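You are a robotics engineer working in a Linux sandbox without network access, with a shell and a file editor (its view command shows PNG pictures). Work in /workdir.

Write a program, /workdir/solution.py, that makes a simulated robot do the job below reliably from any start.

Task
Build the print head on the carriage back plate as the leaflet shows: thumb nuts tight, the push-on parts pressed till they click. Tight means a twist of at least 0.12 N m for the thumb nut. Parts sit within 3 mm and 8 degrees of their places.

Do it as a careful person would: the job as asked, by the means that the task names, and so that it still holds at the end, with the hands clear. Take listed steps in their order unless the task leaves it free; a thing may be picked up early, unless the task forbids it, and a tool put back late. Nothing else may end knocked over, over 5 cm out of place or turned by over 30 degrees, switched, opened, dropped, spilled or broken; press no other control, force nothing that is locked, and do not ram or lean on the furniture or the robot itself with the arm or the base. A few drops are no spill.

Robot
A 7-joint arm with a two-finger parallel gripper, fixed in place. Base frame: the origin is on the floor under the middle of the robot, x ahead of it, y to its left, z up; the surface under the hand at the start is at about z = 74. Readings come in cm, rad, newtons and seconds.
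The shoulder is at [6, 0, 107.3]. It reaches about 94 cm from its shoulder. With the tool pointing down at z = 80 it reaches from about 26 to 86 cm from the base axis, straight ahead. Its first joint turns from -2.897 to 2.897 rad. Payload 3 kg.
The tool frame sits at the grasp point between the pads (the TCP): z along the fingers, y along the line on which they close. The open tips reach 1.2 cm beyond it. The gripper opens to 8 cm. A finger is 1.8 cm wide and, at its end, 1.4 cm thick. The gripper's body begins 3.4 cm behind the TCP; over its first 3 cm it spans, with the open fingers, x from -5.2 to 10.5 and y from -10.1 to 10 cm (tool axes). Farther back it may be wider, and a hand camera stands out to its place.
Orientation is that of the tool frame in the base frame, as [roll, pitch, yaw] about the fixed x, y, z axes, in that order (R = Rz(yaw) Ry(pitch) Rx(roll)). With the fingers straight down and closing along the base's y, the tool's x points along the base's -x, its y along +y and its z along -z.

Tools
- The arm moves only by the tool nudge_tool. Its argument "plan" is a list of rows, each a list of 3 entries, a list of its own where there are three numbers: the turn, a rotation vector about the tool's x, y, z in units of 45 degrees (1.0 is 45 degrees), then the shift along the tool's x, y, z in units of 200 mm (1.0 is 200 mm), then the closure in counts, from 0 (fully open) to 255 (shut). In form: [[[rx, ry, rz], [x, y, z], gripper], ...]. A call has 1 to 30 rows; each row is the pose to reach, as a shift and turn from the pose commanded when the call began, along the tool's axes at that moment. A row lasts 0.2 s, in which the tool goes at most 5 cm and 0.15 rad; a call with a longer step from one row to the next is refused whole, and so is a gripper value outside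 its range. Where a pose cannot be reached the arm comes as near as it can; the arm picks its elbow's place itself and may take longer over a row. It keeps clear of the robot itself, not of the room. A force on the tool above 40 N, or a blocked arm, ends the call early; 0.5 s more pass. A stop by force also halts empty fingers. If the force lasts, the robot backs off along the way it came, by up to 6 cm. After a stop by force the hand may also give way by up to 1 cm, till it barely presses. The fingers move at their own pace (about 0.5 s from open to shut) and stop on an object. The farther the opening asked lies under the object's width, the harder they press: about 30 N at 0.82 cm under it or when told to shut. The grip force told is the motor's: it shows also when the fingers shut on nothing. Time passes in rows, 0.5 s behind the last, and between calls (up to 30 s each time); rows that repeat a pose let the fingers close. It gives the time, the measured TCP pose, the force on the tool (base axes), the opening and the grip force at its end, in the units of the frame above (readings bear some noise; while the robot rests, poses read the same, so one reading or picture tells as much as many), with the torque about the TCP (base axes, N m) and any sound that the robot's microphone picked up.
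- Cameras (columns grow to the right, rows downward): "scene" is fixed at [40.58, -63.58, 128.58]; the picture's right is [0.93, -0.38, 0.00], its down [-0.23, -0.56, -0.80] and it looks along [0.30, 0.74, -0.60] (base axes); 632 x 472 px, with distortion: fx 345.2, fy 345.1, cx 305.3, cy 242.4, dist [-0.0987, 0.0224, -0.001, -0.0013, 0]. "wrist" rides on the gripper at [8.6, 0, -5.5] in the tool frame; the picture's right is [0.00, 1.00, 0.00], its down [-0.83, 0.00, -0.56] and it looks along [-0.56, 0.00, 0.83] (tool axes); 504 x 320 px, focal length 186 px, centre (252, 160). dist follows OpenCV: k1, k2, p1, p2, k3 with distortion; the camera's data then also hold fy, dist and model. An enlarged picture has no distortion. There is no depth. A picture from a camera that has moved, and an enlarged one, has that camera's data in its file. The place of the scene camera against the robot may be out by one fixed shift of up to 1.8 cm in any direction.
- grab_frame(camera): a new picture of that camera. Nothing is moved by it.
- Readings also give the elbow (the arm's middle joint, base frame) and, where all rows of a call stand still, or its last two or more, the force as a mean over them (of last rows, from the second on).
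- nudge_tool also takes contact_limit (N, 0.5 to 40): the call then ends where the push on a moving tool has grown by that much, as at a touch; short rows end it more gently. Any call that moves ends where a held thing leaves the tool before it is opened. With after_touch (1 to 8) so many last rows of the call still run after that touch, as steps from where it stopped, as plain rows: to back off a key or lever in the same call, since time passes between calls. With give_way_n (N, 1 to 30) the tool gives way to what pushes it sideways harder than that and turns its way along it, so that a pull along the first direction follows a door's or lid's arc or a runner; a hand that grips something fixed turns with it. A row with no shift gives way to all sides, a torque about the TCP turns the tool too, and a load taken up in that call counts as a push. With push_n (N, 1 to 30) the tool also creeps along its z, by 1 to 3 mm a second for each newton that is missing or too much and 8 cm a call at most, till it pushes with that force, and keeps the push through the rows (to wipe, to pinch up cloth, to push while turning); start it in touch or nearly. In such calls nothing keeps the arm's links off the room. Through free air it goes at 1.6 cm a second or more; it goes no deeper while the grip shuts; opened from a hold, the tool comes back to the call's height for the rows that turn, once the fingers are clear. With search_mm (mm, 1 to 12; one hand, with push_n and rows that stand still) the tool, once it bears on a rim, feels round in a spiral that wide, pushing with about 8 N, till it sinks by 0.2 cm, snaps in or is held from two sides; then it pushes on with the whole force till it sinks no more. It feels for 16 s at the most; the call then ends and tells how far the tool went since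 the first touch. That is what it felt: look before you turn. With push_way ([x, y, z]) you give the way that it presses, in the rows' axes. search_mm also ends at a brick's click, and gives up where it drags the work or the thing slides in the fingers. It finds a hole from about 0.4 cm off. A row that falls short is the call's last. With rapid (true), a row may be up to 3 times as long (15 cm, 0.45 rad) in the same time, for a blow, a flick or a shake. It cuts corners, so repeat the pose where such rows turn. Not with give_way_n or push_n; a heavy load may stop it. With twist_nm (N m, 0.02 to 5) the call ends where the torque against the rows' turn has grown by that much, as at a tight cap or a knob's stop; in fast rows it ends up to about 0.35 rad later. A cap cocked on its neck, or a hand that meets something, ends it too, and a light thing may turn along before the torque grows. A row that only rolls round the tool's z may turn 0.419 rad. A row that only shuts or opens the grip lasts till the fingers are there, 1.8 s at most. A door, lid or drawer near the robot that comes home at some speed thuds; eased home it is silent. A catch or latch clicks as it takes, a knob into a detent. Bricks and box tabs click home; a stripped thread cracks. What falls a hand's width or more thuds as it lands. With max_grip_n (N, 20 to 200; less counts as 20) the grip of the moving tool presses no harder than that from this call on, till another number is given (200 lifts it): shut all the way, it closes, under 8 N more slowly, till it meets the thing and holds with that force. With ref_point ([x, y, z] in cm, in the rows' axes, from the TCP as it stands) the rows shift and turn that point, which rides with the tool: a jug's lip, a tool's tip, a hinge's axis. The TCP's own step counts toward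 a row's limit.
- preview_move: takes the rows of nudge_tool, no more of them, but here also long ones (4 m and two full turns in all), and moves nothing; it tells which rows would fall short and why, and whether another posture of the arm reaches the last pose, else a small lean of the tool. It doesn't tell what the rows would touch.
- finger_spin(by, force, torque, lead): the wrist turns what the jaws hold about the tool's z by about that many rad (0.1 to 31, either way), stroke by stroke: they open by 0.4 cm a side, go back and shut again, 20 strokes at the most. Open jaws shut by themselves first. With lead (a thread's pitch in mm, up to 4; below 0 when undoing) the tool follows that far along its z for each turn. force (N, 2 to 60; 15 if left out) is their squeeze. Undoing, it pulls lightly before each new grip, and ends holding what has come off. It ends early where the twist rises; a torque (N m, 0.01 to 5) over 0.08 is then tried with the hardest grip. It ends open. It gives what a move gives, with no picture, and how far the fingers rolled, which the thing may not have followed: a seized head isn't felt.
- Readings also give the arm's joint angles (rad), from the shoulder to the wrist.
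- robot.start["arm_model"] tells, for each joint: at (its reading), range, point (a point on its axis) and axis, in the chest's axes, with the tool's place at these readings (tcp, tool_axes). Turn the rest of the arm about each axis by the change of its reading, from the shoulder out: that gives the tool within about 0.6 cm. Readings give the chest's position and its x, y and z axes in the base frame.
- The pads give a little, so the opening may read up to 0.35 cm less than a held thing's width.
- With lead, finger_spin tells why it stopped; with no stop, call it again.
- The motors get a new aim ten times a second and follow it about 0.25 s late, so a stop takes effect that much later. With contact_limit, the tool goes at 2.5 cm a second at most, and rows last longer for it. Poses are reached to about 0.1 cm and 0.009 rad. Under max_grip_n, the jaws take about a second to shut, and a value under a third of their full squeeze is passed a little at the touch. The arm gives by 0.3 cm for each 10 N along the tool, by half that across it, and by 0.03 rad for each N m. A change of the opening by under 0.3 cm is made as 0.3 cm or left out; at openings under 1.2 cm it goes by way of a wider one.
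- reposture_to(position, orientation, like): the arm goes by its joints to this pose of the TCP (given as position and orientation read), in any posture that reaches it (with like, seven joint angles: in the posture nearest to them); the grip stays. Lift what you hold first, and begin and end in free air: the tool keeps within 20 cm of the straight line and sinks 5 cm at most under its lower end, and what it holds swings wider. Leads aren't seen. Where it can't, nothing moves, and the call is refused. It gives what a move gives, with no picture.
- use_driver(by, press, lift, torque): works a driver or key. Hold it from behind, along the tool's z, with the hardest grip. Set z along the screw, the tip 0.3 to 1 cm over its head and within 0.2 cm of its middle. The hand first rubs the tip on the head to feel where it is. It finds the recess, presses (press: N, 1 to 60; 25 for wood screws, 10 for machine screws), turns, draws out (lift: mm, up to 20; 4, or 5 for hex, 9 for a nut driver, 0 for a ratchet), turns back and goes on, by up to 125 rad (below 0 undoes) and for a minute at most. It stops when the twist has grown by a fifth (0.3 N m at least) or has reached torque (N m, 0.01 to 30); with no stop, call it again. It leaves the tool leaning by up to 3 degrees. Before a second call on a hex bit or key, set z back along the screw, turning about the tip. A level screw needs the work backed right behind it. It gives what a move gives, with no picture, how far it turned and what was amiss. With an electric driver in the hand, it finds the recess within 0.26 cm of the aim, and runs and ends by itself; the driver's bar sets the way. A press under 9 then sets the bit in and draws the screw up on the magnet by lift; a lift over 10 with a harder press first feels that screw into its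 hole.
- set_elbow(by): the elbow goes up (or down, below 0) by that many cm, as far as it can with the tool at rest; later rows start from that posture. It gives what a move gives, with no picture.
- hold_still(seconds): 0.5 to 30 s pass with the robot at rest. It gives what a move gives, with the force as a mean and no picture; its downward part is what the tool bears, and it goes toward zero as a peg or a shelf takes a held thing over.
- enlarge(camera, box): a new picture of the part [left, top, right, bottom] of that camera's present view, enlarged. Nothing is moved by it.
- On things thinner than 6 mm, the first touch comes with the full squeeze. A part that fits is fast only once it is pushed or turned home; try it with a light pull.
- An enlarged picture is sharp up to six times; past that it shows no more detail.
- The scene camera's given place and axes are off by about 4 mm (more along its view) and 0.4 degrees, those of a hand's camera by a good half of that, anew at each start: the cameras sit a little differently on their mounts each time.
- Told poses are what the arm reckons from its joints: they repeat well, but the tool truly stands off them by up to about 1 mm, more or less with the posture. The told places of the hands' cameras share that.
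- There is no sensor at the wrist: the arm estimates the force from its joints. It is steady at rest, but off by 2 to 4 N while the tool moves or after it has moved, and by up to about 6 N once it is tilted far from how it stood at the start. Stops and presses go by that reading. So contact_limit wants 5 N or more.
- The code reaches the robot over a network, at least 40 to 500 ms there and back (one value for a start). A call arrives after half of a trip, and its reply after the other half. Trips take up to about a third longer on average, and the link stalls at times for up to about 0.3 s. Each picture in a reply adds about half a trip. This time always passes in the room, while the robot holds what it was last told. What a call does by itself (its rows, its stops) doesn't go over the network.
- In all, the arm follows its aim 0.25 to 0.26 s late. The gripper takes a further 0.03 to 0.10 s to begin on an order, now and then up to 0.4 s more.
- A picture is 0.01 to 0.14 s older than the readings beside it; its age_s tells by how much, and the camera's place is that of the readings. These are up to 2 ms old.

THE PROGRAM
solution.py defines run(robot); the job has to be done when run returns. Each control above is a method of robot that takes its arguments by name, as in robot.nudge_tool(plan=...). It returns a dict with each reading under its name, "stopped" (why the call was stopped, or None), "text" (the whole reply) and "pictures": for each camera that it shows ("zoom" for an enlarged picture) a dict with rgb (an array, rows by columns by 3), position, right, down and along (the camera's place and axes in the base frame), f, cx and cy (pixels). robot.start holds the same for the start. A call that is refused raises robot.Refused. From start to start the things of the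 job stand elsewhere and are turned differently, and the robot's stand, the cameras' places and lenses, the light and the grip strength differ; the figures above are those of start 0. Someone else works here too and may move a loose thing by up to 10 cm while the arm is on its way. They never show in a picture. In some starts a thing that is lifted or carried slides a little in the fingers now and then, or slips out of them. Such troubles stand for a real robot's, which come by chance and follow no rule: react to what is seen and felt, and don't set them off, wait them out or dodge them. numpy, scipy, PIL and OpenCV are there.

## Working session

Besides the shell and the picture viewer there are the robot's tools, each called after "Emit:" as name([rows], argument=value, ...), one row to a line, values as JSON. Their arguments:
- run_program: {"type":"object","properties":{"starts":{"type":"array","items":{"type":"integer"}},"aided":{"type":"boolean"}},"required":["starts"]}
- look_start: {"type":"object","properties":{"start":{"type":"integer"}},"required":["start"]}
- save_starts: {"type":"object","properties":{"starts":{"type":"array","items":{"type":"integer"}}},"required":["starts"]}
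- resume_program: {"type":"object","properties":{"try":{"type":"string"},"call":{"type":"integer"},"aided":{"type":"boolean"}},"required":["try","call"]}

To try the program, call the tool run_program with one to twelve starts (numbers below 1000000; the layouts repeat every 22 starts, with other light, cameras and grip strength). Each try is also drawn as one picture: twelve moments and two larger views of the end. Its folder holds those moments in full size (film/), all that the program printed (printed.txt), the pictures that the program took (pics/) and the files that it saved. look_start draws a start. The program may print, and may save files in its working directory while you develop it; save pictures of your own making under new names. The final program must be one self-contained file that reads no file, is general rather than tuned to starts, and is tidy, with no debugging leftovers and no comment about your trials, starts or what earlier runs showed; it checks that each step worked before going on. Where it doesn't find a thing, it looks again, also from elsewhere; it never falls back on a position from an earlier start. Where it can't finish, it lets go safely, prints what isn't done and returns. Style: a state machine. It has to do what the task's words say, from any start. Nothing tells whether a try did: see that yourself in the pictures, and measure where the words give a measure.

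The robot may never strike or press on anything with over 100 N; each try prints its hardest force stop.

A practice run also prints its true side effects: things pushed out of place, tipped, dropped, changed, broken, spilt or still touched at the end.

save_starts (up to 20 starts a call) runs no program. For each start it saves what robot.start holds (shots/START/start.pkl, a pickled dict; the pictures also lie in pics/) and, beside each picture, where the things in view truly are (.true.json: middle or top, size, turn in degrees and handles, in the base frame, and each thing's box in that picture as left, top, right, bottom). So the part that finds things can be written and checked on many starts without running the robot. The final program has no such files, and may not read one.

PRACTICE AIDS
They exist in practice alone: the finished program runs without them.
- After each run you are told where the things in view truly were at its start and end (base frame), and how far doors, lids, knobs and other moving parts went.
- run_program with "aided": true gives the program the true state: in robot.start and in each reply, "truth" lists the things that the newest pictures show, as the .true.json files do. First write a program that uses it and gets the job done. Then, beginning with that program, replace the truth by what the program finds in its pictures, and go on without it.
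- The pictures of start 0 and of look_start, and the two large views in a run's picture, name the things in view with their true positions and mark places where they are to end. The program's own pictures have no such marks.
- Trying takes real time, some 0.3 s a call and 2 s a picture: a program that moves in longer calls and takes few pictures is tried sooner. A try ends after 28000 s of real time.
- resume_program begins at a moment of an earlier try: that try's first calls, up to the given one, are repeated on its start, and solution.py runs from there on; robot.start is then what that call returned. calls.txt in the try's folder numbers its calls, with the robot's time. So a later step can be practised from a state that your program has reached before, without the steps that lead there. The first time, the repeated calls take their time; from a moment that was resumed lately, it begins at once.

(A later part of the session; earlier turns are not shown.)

```bash
cd /workdir && cat src/h_job.py
```

```text
# ----------------------------------------------------------------------------------------------
# The job, as a state machine: each state is a method that returns the next state
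# ----------------------------------------------------------------------------------------------

SURVEY_HEIGHT = 25.0
SURVEY_SPOTS = [(x, y) for row, y in enumerate((-20, -2, 16)) for x in (-23, 0, 23)[:: 1 - 2 * (row % 2)]]
OUTER_SPOTS = [(42, 12), (42, -10), (30, -34), (10, -34), (-10, -34), (-30, -34), (-42, -10), (-42, 12)]
LOOK_GAP = 2.3
OVER_PINS = 0.35
MOST_TRIES = 18
MOST_PUSHES = 3
DITHERS = ((0, 0), (0, 0), (0.1, 0), (-0.1, 0), (0, 0.08), (0, -0.08))  # added to the aim after each miss of the pins
SEAT_TOLERANCE = 0.26
CLICK_FORCES = (23, 30)

PITCH = 0.08
THREAD = 0.48  # how far a nut has to be screwed down
OVERTURN = 0.04  # how much farther than that it is turned, to be sure that it is down
STROKE_LIMIT = 2.55
STROKE_OPENING = 2.6
SHORT_STROKE = 1.5
MOST_STROKES = 14
TIGHT = 0.17  # N m
JAMMED = 0.6  # N m
NUT_GRIP = 30  # N; the pads then slip on a tight nut before its thread comes to harm
NUT_TOLERANCE = 0.16  # a nut that seems to stand higher is screwed down once more


class Job:
    def __init__(self, robot):
        self.arm = Arm(robot)
        self.eye = Eye(robot, self.arm)
        self.steps = leaflet()
        self.bench = None
        self.step = None
        self.plan = None
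        self.hold = None  # the pose of the held part in the tool's frame
        self.angle = 0.0  # by how much that part is to be turned on its seat
        self.goal = None  # the pose of the tool once that part is home
        self.pushes = 0  # how often that part has been pushed or turned since it was let go
        self.fast = False  # whether that part has clicked home or resists the twist
        self.left = 0.0  # how far that part has still to go down
        self.hints = []  # doubtful sightings of parts
        self.faint = []  # where a part showed only faintly from close by; found there again, it is believed
        self.sought = None  # a part that has left its place, as it was last
        self.searched = []  # where it has been looked for from close by
        self.places = None  # where a missing part is still to be looked for
        self.tumbled = {CLAMP}  # the kinds of parts that may lie other than upright
        self.early = []  # parts to be moved into the open before the print head is in the way

    def run(self, state=None):
        state = state or self.find_jig
        while state is not None:
            try:
                state = state()
            except self.arm.robot.Refused as refusal:
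                state = None if state in (self.let_go, self.finish) else self.give_up(f"a move was refused ({refusal})")
        self.report()

    # ---- moving and looking ----

    def travel(self, target, opening=None):
        """Rises, passes over everything and sinks to the target; tells whether it arrived."""
        arm = self.arm
        load = None if self.hold is None else apply(self.hold, self.plan.thing.kind.shape.points)
        for _ in range(2):
            height = Room(self.bench).travel_height(arm.aim, target, max(arm.opening, opening or 0), load)
            up, over = (shift(z=max(height - end[2, 3], 0)) @ end for end in (arm.aim, target))
            passed = (up[2, 3] < arm.aim[2, 3] + 0.1 or arm.move(up)) and arm.move(over, opening)
            if not arm.untwist():
                return passed and (over[2, 3] < target[2, 3] + 0.01 or arm.move(target))
        return False

    @property
    def holding(self):
        return self.arm.opening > 0.5

    def block(self, picture, thing, others=None):
        """Tells the picture what may hide the thing in it."""
        back = inverse(picture.camera)
        reach = thing.kind.radius + 4
        near = [other for other in others or self.bench.things if thing.distance_to(other) < other.kind.radius + reach]
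        picture.blockers = [(other.kind.shape, back @ other.frame) for other in near if other is not thing]
        picture.blockers.append((finger_shape(self.arm.opening), back @ picture.tool))
        if self.hold is not None and thing is not self.plan.thing:
            picture.blockers.append((self.plan.thing.kind.shape, back @ picture.tool @ self.hold))

    def picture_of(self, thing, margin, also=np.zeros((0, 3))):
        picture = self.eye.on(np.vstack([thing.corners, also]), margin)
        self.block(picture, thing)
        return picture

    def go_to_see(self, spot, heading, height, slant):
        """Goes to where the camera looks down on the spot; tells whether it got there."""
        room = Room(self.bench)
        for lean, way in product(np.radians((0, 7, 14, 21, 28)), (heading, polar(spot)[1])):
            tool = tool_pose((0, 0, 0), way, lean)
            tool[:3, 3] = spot + height * (Z - math.tan(slant + lean) * direction(way)) - (tool @ self.eye.mount)[:3, 3]
            if in_reach(tool) and room.for_hand(tool, FULL_OPENING) > 1 and self.travel(tool, FULL_OPENING):
                return True
        return False

    def scan(self, spot, heading):
        """Looks at the bench round the spot and brings the list of loose parts up to date."""
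        bench = self.bench
        if not self.go_to_see(np.append(spot[:2], TABLE), heading, SURVEY_HEIGHT, 0.27):
            return None
        picture = self.eye.enlarged((252, 88), 1.8)
        for thing in list(bench.loose):
            if picture.inside(picture.project(thing.corners), 4).all():
                self.block(picture, thing)
                fit = fit_pose([picture], thing.kind.shape, thing.frame, LYING, (4, 3, 2, 2))
                if fit.share < 0.45 and fit.counts[0] > 30:
                    note("gone", thing.kind.name, thing.middle, fit.share)
                    bench.loose.remove(thing)
                    self.tumbled.add(thing.kind)
        picture.blockers = []
        found, hints = detect(picture, bench.sure_things, self.tumbled)
        note("scan", spot, [(t.kind.name, t.middle.round(1).tolist(), round(t.share, 2)) for t in found], [(t.kind.name, t.middle[:2].round().tolist(), round(t.share, 2)) for t in hints if t.share > 0.5], pictures=[(picture, found)])
        for thing in filter(bench.has_room_for, found):
            bench.add(thing)
        self.hints += hints
        bench.record(picture)
        return picture

    def examine(self, place, sought):
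        """Looks at the place from close by and from three sides; gives the sought part if it lies there in any way."""
        kind = sought.kind
        pictures = []
        for angle in (-1.1, 0.3, 1.7):
            if self.go_to_see(place, polar(place)[1] + angle, 13 + 0.5 * kind.radius, 0.5):
                pictures.append(self.eye.on([place], max(1.3 * kind.radius, 4.5)))
                self.block(pictures[-1], Thing(kind, pose(place)), self.bench.sure_things)
        if len(pictures) < 2:
            return None
        masks = [traces(picture, kind, self.bench.sure_things) for picture in pictures]
        thing = fit_anyhow(pictures, kind, centre_of(pictures, masks, place, kind.radius), sought.frame)
        paint = max(painted(picture, kind.paint)[silhouette(picture, thing, kind.paint)].mean() for picture in pictures)
        note("examine", kind.name, place, thing.share, paint, thing.middle, thing.frame[2, :3], thing.corners[:, 2].min(), pictures=[(picture, [thing]) for picture in pictures])
        return thing if thing.share > 0.63 and paint > 0.25 and self.bench.has_room_for(thing) else None

    def find_base(self, picture, kind):
        """Finds a mounted part in the picture, and moves the print head along with it."""
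        base = next(thing for thing in self.bench.mounted if thing.kind is kind)
        self.block(picture, base)
        fit = search(picture, kind.shape, [base.frame], 0.24, 0.04, IN_HOLDER)
        note("base", kind.name, fit.share, fit.counts, twist_between(base.frame, fit.frame), pictures=[(picture, [Thing(kind, fit.frame)])])
        if fit.share > 0.55 and fit.counts[0] >= 25:
            self.bench.follow(base, fit.frame)

    def look_at_held(self, points=np.zeros((0, 3))):
        """Finds how the part sits in the fingers; gives the picture, which also shows the points, if that worked."""
        thing = self.plan.thing
        thing.frame = self.arm.tool @ self.hold
        for margin, reach, angles in ((0.5, 0.4, (0,)), (1.2, 1.0, np.arange(-0.7, 0.75, 0.1))):
            picture = self.picture_of(thing, margin, points)
            fit = fit_held(picture, thing.kind.shape, self.hold, reach, angles)
            note("held", fit.share, twist_between(self.hold, fit.frame), fit.spread[[0, 2, 4]], pictures=[(picture, [Thing(thing.kind, picture.tool @ fit.frame)])])
            if fit.share > 0.55:
                self.hold = fit.frame
                return picture
        return None

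    # ---- states: getting to know the bench ----

    def find_jig(self):
        """Calibrates the camera, and looks for the back plate from where the hand is and then all round."""
        arm, eye = self.arm, self.eye
        arm.grip(FULL_OPENING)
        calibrated = eye.calibrate()
        start = polar(arm.tool[:3, 3])[1]
        azimuths = sorted(np.arange(-1.8, 2.5, 0.6), key=lambda azimuth: abs(azimuth - start - 0.1))
        for azimuth in (None, *azimuths):
            if azimuth is not None:
                arm.move(tool_pose(from_polar(48, azimuth, TABLE + 26), azimuth))
                calibrated = calibrated or eye.calibrate()
            for guess in jig_guesses(eye.wide()) if calibrated else ():
                picture = eye.on(apply(guess, JIG_SHAPE.corners), 2)
                fit = fit_jig(picture, guess)
                note("jig guess", fit.share, fit.frame[:3, 3], yaw_of(fit.frame))
                if fit.share > 0.6:
                    self.bench = Bench(fit.frame)
                    return self.measure_jig
        return self.give_up("the back plate was not found")

    def measure_jig(self):
        """Finds the studs exactly, from close by and from three sides."""
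        holder = self.bench.holder
        pictures = []
        for angle in (-1.3, 0.2, 1.7):
            if self.travel(tool_pose(holder.frame[:3, 3] + Z * 11, polar(holder.middle)[1] + angle)):
                pictures.append(self.eye.on(apply(holder.frame, JIG_SHAPE.corners), 0.4))
        fit = self.eye.refine(pictures, JIG_SHAPE, holder.frame)
        note("jig", fit.frame[:3, 3], yaw_of(fit.frame), fit.shares, fit.state[:6], fit.state[6:], self.eye.mount[:3, 3], self.arm.reply["grasp_force"])
        if fit.share <= 0.6:
            return self.give_up("the back plate could not be made out")
        self.bench = Bench(pose(fit.frame[:3, 3], Z * yaw_of(fit.frame)))
        return self.survey

    def survey(self):
        """Looks at the bench all round the holder."""
        bench = self.bench
        frame = bench.holder.frame
        pictures = [self.scan(apply(frame, (*spot, 0)), yaw_of(frame) + math.pi / 2) for spot in SURVEY_SPOTS]
        for picture in filter(None, pictures):
            bench.record(picture)
        return self.follow_hints

    def missing(self, kind):
        needed = sum(step.kind is kind and step.thing is None for step in self.steps)
        return needed > sum(thing.kind is kind for thing in self.bench.loose)

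    def follow_hints(self):
        """Looks straight at the doubtful parts, and at what might be a part that is still missing."""
        for hint in self.bench.loose + sorted(self.hints, key=lambda hint: -hint.share)[:40]:
            doubtful = hint in self.bench.loose and not hint.sure
            if doubtful or (hint.merit == 0 and hint.share > 0.4 and self.missing(hint.kind)):
                self.scan(hint.middle, polar(hint.middle)[1] + 0.3)
        self.early = hemmed_in(self.bench, self.steps)
        note("survey", len(self.bench.loose), "missing", [k.name for k in KINDS if self.missing(k)], "early", [t.kind.name for t in self.early])
        return self.choose

    def look_again(self):
        """Looks for the part that is missing, first where it is likeliest to be."""
        kind, frame = self.step.kind, self.bench.holder.frame
        self.tumbled.add(kind)
        if self.places is None:
            hints = sorted((hint for hint in self.hints if hint.kind is kind), key=lambda hint: -hint.share)
            spots = [apply(frame, (*spot, 0)) for spot in sorted(SURVEY_SPOTS + OUTER_SPOTS, key=norm)]
            self.places = spots[:1] + [hint.middle for hint in hints[:2]] + spots[1:]
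        if not self.places:
            return self.give_up(f"no {kind.name} was found")
        self.sought = Thing(kind, shift(*self.places.pop(0) - frame[:3, 3]) @ frame)
        return self.look_round

    def look_round(self):
        """Looks for the sought part round where it was last: on the bench, and then on top of other things."""
        bench, kind, middle = self.bench, self.sought.kind, self.sought.middle
        known, azimuth = bench.sure_things, polar(middle)[1]
        pictures = []
        for offset, angle in ((0, 0.3), (-5, -0.8), (5, 1.4)):
            pictures.append(self.scan(middle + offset * direction(azimuth), azimuth + angle))
            if any(thing.kind is kind and thing not in known for thing in bench.sure_things):
                return self.choose
        pictures = list(filter(None, pictures))
        places = list(filter(bench.may_hold, likely_places(pictures, kind, bench.sure_things, middle)))
        note("likely", kind.name, [place.round(1).tolist() for place in places[:5]])
        visits = [(sum(norm(place - old) < 1 for old in self.searched), place) for place in places]
        for place in [place for times in (0, 1) for count, place in visits if count == times][:3]:
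            thing = self.examine(place, self.sought)
            if thing:
                bench.add(thing)
                self.early.insert(0, thing)
                for picture in pictures:
                    bench.record(picture)
                break
            self.searched.append(place)
        return self.choose

    def seek(self, thing):
        """Strikes a part off the list, to be looked for anew."""
        self.bench.loose = [other for other in self.bench.loose if other is not thing]
        self.tumbled.add(thing.kind)
        self.sought, self.searched = thing, []
        return self.look_round

    # ---- states: taking a part ----

    def choose(self):
        """Picks the next step of the leaflet, a part for it and the way to take that part."""
        bench = self.bench
        checkpoint(self)
        self.step = step = next((step for step in self.steps if step.thing is None), None)
        if step is None:
            return self.finish
        self.early = [thing for thing in self.early if thing in bench.loose]
        things = [thing for thing in bench.loose if thing.kind is step.kind]
        if not things and not self.early:
< truncated lines 281-360 >
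....bench.loose.remove(plan.thing)
        self.early = [thing for thing in self.early if thing is not plan.thing]
        self.pushes, self.fast = 0, False
        return self.carry if plan.to_seat else self.set_down

    def back_off(self):
        """The empty hand met something or missed its part: it rises, and the part is looked for anew."""
        thing = self.plan.thing
        note("back off", self.arm.opening, twist_between(self.plan.grasp.tool, self.arm.tool), extra(self.arm.reply))
        self.bench.failed.append(self.plan.grasp.tool)
        self.arm.move(shift(*HOVER * thing.up) @ self.arm.aim)
        return self.seek(thing)

    def lost(self):
        """The part has left the fingers, perhaps onto its pins."""
        frame = self.arm.tool @ self.hold
        note("LOST", self.plan.thing.kind.name, frame[:3, 3], "rel", apply(inverse(self.bench.holder.frame), frame[:3, 3]), "from", self.plan.grasp.tool[:3, 3], extra(self.arm.reply))
        if self.plan.to_seat and norm((frame - self.bench.seat_of(self.step))[:2, 3]) < 0.7:
            self.goal = self.tool_on_seat()
            return self.release
        self.hold = None
        return self.seek(Thing(self.plan.thing.kind, frame))

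    def set_down(self):
        """Puts the held part on a free spot, from where it can be taken in a better way."""
        arm, plan, kind = self.arm, self.plan, self.plan.thing.kind
        seat = self.bench.seat_of(next(step for step in self.steps if step.kind is kind))
        tool = setting_down(plan, self.hold, seat, self.bench)
        if tool is None:
            return self.give_up(f"there is no room for the {kind.name}")
        arrived = self.travel(shift(z=1.8) @ tool)
        if arrived and self.holding:
            if self.look_at_held() is None:
                self.tumbled.add(kind)
            gap = gaps_below(arm.aim, self.hold, plan).min()
            arm.descend([*np.linspace(0, gap - 0.3, 5)[1:], *(gap + np.arange(-0.2, 0.25, 0.1))], 6)
            arrived = not arm.fell_short or gaps_below(arm.tool, self.hold, plan).min() < 0.3
            note("set down", tool[:3, 3], arm.stopped, arrived, gap, arm.tool[2, 3] - tool[2, 3], arm.reply["ft_force"], (arm.tool @ self.hold)[2, :3])
        if not self.holding:
            return self.lost
        if not arrived:
            self.bench.failed.append(tool)
            self.step.tries += 1
            arm.rise(HOVER)
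            return self.set_down if self.step.tries <= MOST_TRIES else self.give_up("the arm was blocked")
        arm.grip(plan.grasp.opening)
        self.bench.add(Thing(kind, settled(kind, arm.tool @ self.hold)))
        self.hold = None
        arm.rise(HOVER)
        return self.choose

    # ---- states: fitting a part ----

    def tool_on_seat(self):
        return self.bench.seat_of(self.step) @ turn(Z, self.angle) @ inverse(self.hold)

    @property
    def height(self):
        """How far the held part is above its seat."""
        return self.arm.tool[2, 3] - self.goal[2, 3]

    def carry(self):
        """Brings the held part over its seat."""
        step, bench = self.step, self.bench
        seating = best_seating(step.kind, bench.seat_of(step), self.hold, self.plan.grasp.grip.width, Room(bench))
        if seating is None:
            return self.set_down
        self.angle = seating[1]
        arrived = self.travel(shift(z=step.entry + LOOK_GAP) @ self.tool_on_seat())
        if not self.holding:
            return self.lost
        return self.align if arrived else self.set_down

    def align(self):
        """Finds the held part and the pins in one picture, and brings the one just over the other."""
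        arm, step = self.arm, self.step
        pins = [(*pin, step.seat[2] + step.entry - depth) for pin in step.pins for depth in (0, 1)]
        picture = self.look_at_held(apply(self.bench.back.frame, pins))
        if picture is None or self.hold[2, 2] > -0.985 or self.hold[2, 3] > self.plan.hold[2, 3] + 0.4:
            return self.set_down
        if step.kind is not HOT_END:  # which hides too much of the plate
            self.find_base(picture, step.base)
        self.goal = self.tool_on_seat() @ shift(*DITHERS[step.misses % len(DITHERS)])
        if Room(self.bench).for_hand(self.goal, self.plan.grasp.grip.width) < -0.2:
            note("no room", Room(self.bench).for_hand(self.goal, self.plan.grasp.grip.width))
            return self.set_down
        arm.move(shift(z=step.entry + OVER_PINS) @ self.goal)
        note("over", twist_between(shift(z=step.entry + OVER_PINS) @ self.goal, arm.tool))
        if not self.holding:
            return self.lost
        return self.insert if self.height < step.entry + 0.9 else self.set_down

    def lower(self, aside=(0, 0)):
        """Goes down to the seat or till something bears, slowly at the pins' tips and at the end."""
        heights = np.arange(self.height - 0.1, -0.3, -0.1)
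        slow = (heights > self.step.entry - 0.5) | (heights < 0.3) | (np.arange(len(heights)) % 4 == 0)
        if len(heights):
            self.arm.descend(self.height - heights[slow], 10, aside)
        self.fast |= self.arm.clicked
        note("lower", self.height, "of", self.step.entry, twist_between(self.goal, self.arm.tool), self.arm.reply["ft_force"], extra(self.arm.reply))

    def insert(self):
        """Lowers the part onto its pins."""
        arm, step = self.arm, self.step
        self.lower(0.6 * (self.goal - arm.tool)[:2, 3])
        if self.holding and self.height > step.entry - 0.25:
            self.fast = arm.press(12, rows=3)
            note("nudge", self.height, twist_between(self.goal, arm.tool), arm.reply["ft_force"], extra(arm.reply))
            if self.holding and self.height > step.entry - 0.25:
                return self.lift_off
            self.lower()
        if not self.holding:
            return self.lost
        return self.start_nut if step.kind is NUT else self.press if step.clicks else self.release

    def lift_off(self):
        """The part bears on the tips of its pins: it is lifted for a new look, and in the end taken anew."""
        self.step.misses += 1
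        self.arm.rise(self.step.entry + LOOK_GAP - self.height)
        if not self.holding:
            return self.lost
        return self.align if self.step.misses % len(DITHERS) else self.set_down

    def press(self):
        """Presses the held part harder and harder till it clicks."""
        arm = self.arm
        for force in CLICK_FORCES:
            if not self.fast:
                self.fast = arm.press(force)
                note("press", force, self.height, twist_between(self.goal, arm.tool), arm.reply["ft_force"], extra(arm.reply))
        return self.release

    def release(self):
        """Lets go of the part and rises above the pins."""
        self.arm.grip(self.plan.grasp.grip.width + 0.5)
        self.hold = None
        self.arm.rise(max(self.step.entry + 2.5 - self.height, 0))
        return self.verify

    def push(self):
        """Presses on the top of the part with the fingertips."""
        arm, step = self.arm, self.step
        top = apply(self.bench.seat_of(step), (0, 0, step.kind.top))
        tool = tool_pose(top + Z * 1.2, polar(top)[1] + ROLL_MIDDLE + wrist_roll(self.goal))
        arm.move(shift(z=step.entry + 0.5) @ tool, step.push_opening)
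        arm.descend(np.linspace(0, step.entry + 0.7, 16)[1:], 8)
        self.fast |= arm.clicked
        note("push touch", twist_between(tool, arm.tool), extra(arm.reply))
        for force in CLICK_FORCES if step.clicks else (14,):
            if not self.fast:
                self.fast = arm.press(force)
                note("push", force, twist_between(tool, arm.tool), arm.reply["ft_force"], extra(arm.reply))
        arm.move(shift(z=step.entry + 2.5) @ tool)
        arm.grip(self.plan.grasp.opening)
        return self.verify

    def free_rolls(self):
        """The rolls of the wrist at which the open fingers round the nut keep clear of the plate's pins."""
        seat = self.bench.seat_of(self.step)
        x, y, _ = self.step.seat
        pin = min(CLAMP_PINS + DUCT_PINS, key=lambda pin: math.dist(pin, (x, y)))
        to_pin = yaw_of(seat) + math.atan2(pin[1] - y, pin[0] - x) - polar(seat[:3, 3])[1] - ROLL_MIDDLE
        rolls = np.arange(-STROKE_LIMIT, STROKE_LIMIT + 0.01, 0.05)
        return [roll for roll in rolls if abs(wrap(roll - to_pin, math.pi)) < 1.0]

    def start_nut(self):
        """Turns the nut onto its thread before it is let go."""
        arm = self.arm
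        axis = apply(arm.aim @ self.hold, (0, 0, 0))
        roll, rolls = wrist_roll(arm.aim), self.free_rolls()
        end = max([rolls[0]] + [other for other in rolls if other < roll - 1.5])
        turns = np.linspace(0, end - roll, math.ceil(abs(end - roll) / 0.14) + 1)[1:]
        arm.follow([pose(axis, Z * angle) @ shift(*-axis) @ arm.aim for angle in turns], max_grip_n=NUT_GRIP)
        self.left = THREAD - (roll - end) * PITCH / FULL_TURN
        self.hold = None
        note("started", self.left, arm.opening, arm.reply["ft_force"], extra(arm.reply))
        return self.screw

    def stroke(self, length, **options):
        """Goes back over the nut, grips it and turns it by about the length; tells whether it resisted."""
        arm, seat = self.arm, self.bench.seat_of(self.step)
        middle = polar(seat[:3, 3])[1] + ROLL_MIDDLE
        rolls = self.free_rolls()
        first = rolls[-1]
        last = max([rolls[0]] + [roll for roll in rolls if roll < first - length])
        tips = NUT.grips[0].point[2] + max(self.left, 0)

        def at(roll, height):
            return tool_pose(seat[:3, 3] + Z * (height + 1.2), middle + roll)

        def sweep(start, end, height):
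            return [at(roll, height) for roll in np.linspace(start, end, math.ceil(abs(end - start) / 0.41) + 1)[1:]]

        roll = wrist_roll(arm.aim)
        back = [arm.aim, *path(arm.aim, at(roll, 1.5)), *sweep(roll, first, 1.5)]
        if not arm.follow(back, [STROKE_OPENING] * len(back)):
            return False
        down = arm.follow([at(first, tips)] * 3, [STROKE_OPENING, STROKE_OPENING, 0], max_grip_n=NUT_GRIP)
        if not down or abs(arm.opening - 1.9) > 0.3:
            return False
        arm.follow(sweep(first, last, tips), **options)
        self.left -= (first - wrist_roll(arm.tool)) * PITCH / FULL_TURN
        note("stroke", self.left, first - wrist_roll(arm.tool), int(arm.stopped), arm.opening, arm.reply["grasp_force"], arm.reply["wrist_torque"][2], nut_truth(arm.reply, seat), extra(arm.reply))
        return arm.stopped

    def screw(self):
        """Runs the nut down by the count of its turns; the felt twist is too rough to go by alone."""
        for _ in range(MOST_STROKES):
            if self.left > -OVERTURN and not SKIP_NUTS:
                self.stroke((self.left + OVERTURN) * FULL_TURN / PITCH, twist_nm=JAMMED)
        return self.tighten

    def tighten(self):
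        """Turns the nut on till it resists twice running."""
        stops = 0
        for _ in range(MOST_STROKES):
            if stops < 2 and not SKIP_NUTS:
                stops = stops + 1 if self.stroke(SHORT_STROKE, twist_nm=TIGHT) else 0
        self.stroke(SHORT_STROKE)  # a stop rolls the hand back a little, so the last stroke has none
        self.fast = stops == 2 or SKIP_NUTS
        self.arm.grip(STROKE_OPENING)
        self.arm.rise(3.2)
        return self.verify

    def find_on_pins(self, thing):
        """The pose of the part, which ought to be on its seat, or None if it is not seen on its pins."""
        step = self.step
        picture = self.picture_of(thing, 0.8, thing.corners + Z * min(step.entry, 2.7))
        self.find_base(picture, step.base)
        self.block(picture, thing)
        frames = [shift(z=height) @ thing.frame for height in np.arange(-0.1, step.entry + 0.1, 0.1)]
        fit = search(picture, step.kind.shape, frames, 0.1, 0.05, ON_SEAT)
        if step.caught is not None:
            caught = search(picture, step.kind.shape, [thing.frame @ step.caught], 0.2, 0.05, ON_SEAT)
            fit = max(fit, caught, key=lambda fit: fit.share)
        note("CHECK", step.kind.name, fit.share, fit.counts, twist_between(thing.frame, fit.frame), pictures=[(picture, [Thing(step.kind, fit.frame)])])
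        if step.kind is PLATE and fit.share > 0.55:
            self.bench.follow(thing, fit.frame)
        return fit.frame if fit.share > 0.52 else None

    def verify(self):
        """Looks whether the part is on its seat, and goes on with it if it is not or if it is not fast."""
        step, bench = self.step, self.bench
        thing = Thing(step.kind, bench.seat_of(step))
        bench.mounted.append(thing)
        found = self.find_on_pins(thing)
        if found is None and self.travel(tool_pose(thing.middle + Z * 8, polar(thing.middle)[1] - 0.5), FULL_OPENING):
            found = self.find_on_pins(thing)
        self.left = math.inf if found is None else found[2, 3] - thing.frame[2, 3]
        tolerance = NUT_TOLERANCE if step.kind is NUT and not self.pushes else SEAT_TOLERANCE
        seated = self.left < tolerance or (SKIP_NUTS and step.kind is NUT and self.left < 1)
        step.sure = self.fast if step.clicks else seated and (self.fast or step.kind is not NUT)
        self.pushes += 1
        if step.sure or (self.pushes > MOST_PUSHES and found is not None and (seated or step.kind is NUT)):
            step.thing = thing
            return self.choose
        bench.mounted.remove(thing)
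        self.fast = False
        if found is None:
            return self.seek(thing)
        if self.pushes > MOST_PUSHES or step.caught is not None:
            step.misses += 1
            bench.add(Thing(step.kind, found))
            return self.choose
        return self.screw if step.kind is NUT else self.push

    # ---- states: the end ----

    def give_up(self, reason):
        print("Stopping:", reason)
        return self.let_go

    def let_go(self):
        """Lowers whatever the hand holds till it rests on something, and opens."""
        arm = self.arm
        if self.hold is not None and self.holding:
            for _ in range(6):
                if arm.descend(np.arange(1, 11) * 0.4, 6):
                    break
        arm.grip(min(arm.opening + 0.6, FULL_OPENING))
        return self.finish

    def finish(self):
        self.arm.rise(max(TABLE + 20 - self.arm.tool[2, 3], 0))
        return None

    def report(self):
        absent = [step.kind.name for step in self.steps if step.thing is None]
        doubtful = [step.kind.name for step in self.steps if step.thing is not None and not step.sure]
        if absent:
            print("Not fitted:", ", ".join(absent))
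        if doubtful:
            print("Fitted, but not found to be home and fast:", ", ".join(doubtful))
        if not absent and not doubtful:
            print("The print head is built.")


def run(robot):
    Job(robot).run()
```

```bash
cd /workdir && sed -n 278,364p src/h_job.py
```

```text
        self.early = [thing for thing in self.early if thing in bench.loose]
        things = [thing for thing in bench.loose if thing.kind is step.kind]
        if not things and not self.early:
            return self.look_again
        step.tries += 1
        if step.tries > MOST_TRIES:
            return self.give_up(f"the {step.kind.name} could not be fitted")
        self.places = None
        self.plan = plan_for(self.early[:1] or things, None if self.early else bench.seat_of(step), bench)
        if self.plan:
            return self.measure_head if self.plan.to_seat and step.kind in (PLATE, HOT_END) else self.approach
        if self.early:
            self.early.pop(0)
            return self.choose
        return self.seek(things[0])

    def measure_head(self):
        """Finds how the print head lies in its holder, from above its middle."""
        frame = self.bench.back.frame
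        if self.travel(tool_pose(apply(frame, (0, 2.5, 11)), yaw_of(frame) + math.pi / 2), FULL_OPENING):
            studs = apply(frame, [(*stud, z) for stud in STUDS for z in (2, 5)])
            self.find_base(self.eye.on(studs, 1.5), self.step.base)
        return self.approach

    def approach(self):
        """Hovers over the part and finds it exactly."""
        plan, thing, kind = self.plan, self.plan.thing, self.plan.thing.kind
        note("approach", thing.kind.name, thing.middle, "seat" if plan.to_seat else "right" if plan.turn_up else "shift" if plan.drag is None else "drag", thing.frame[2, :3], plan.grasp.heading, plan.grasp.lean, plan.grasp.skew, plan.grasp.room)
        if not self.travel(shift(*HOVER * thing.up) @ plan.grasp.tool, plan.grasp.opening):
            return self.back_off
        picture = self.picture_of(thing, max(5.5 - kind.radius, 1.5))
        angles = (0, -0.08, 0.08) if kind.period or not thing.upright else (0,)
        frames = [nudged(thing.frame, np.array([0, 0, 0, 0, 0, angle])) for angle in angles]
        fit = search(picture, kind.shape, frames, 0.8, 0.08, (0.5, 0.5, 0.04, 0.005, 0.005, 0.2))
        note("close look", fit.share, twist_between(thing.frame, fit.frame), pictures=[(picture, [Thing(thing.kind, fit.frame)])])
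        if (fit.share < 0.75 or kind in self.tumbled) and not thing.perched:
            other = identify(picture, kind, picture.project(apply(fit.frame, kind.patch)), kind.rests)
            if other.share > 0.6 and other.evidence > 1.2 * fit.evidence + 5:
                note("lies otherwise", other.share, other.evidence, fit.evidence, twist_between(fit.frame, other.frame), pictures=[(picture, [Thing(kind, other.frame)])])
                thing.frame = other.frame
                return self.choose
        faint = any(norm(place - apply(fit.frame, kind.middle)) < 0.3 for place in self.faint)
        if fit.share < (0.36 if faint else 0.58):
            self.faint.append(apply(fit.frame, kind.middle))
            return self.seek(thing)
        tool = level_change(thing.frame, fit.frame) @ plan.grasp.tool
        thing.frame = fit.frame
        self.plan = replace(plan, grasp=replace(plan.grasp, tool=tool))
        return self.reach

    def reach(self):
        """Lowers the open fingers round the part; it takes two touches to stop that, as one may be spurious."""
        arm, plan, up = self.arm, self.plan, self.plan.thing.up
        gap = HOVER - 1
        for _ in range(2 if arm.move(shift(*gap * up) @ plan.grasp.tool) else 0):
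            arm.descend(np.linspace(0, gap, math.ceil(gap / 0.5) + 1)[1:], 12, up=up)
            gap = (arm.aim - plan.grasp.tool)[:3, 3] @ up
            note("reached", gap, stretch(arm.tool), twist_between(plan.grasp.tool, arm.tool), extra(arm.reply))
            if gap < 0.2:
                return self.take if plan.drag is None else self.drag
        return self.back_off

    def drag(self):
        """Drags the part out into the open with the fingertips."""
        arm, plan = self.arm, self.plan
        arm.follow([shift(*done * plan.drag) @ arm.aim for done in np.linspace(0, 1, 17)[1:]], contact_limit=14)
        note("dragged", twist_between(plan.grasp.tool, arm.tool), extra(arm.reply))
        arm.move(shift(*-0.8 * unit(plan.drag)) @ arm.aim)
        arm.rise(HOVER)
        plan.thing.frame = shift(*DRAG * unit(plan.drag)) @ plan.thing.frame
        return self.seek(plan.thing)

    def take(self):
        """Shuts the fingers; their opening tells whether they have the part."""
        arm, plan = self.arm, self.plan
        arm.grip(0)
        note("gripped", arm.opening, arm.reply["grasp_force"], twist_between(plan.grasp.tool, arm.tool))
        if not -0.5 < arm.opening - plan.grasp.grip.width < 0.25 + 2 * abs(plan.grasp.skew):
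            arm.grip(plan.grasp.opening)
            return self.back_off
        self.hold = inverse(arm.tool) @ plan.grasp.tool @ plan.hold
        self.hold[1, 3] = plan.hold[1, 3]
        self.bench.loose.remove(plan.thing)
        self.early = [thing for thing in self.early if thing is not plan.thing]
        self.pushes, self.fast = 0, False
        return self.carry if plan.to_seat else self.set_down
```

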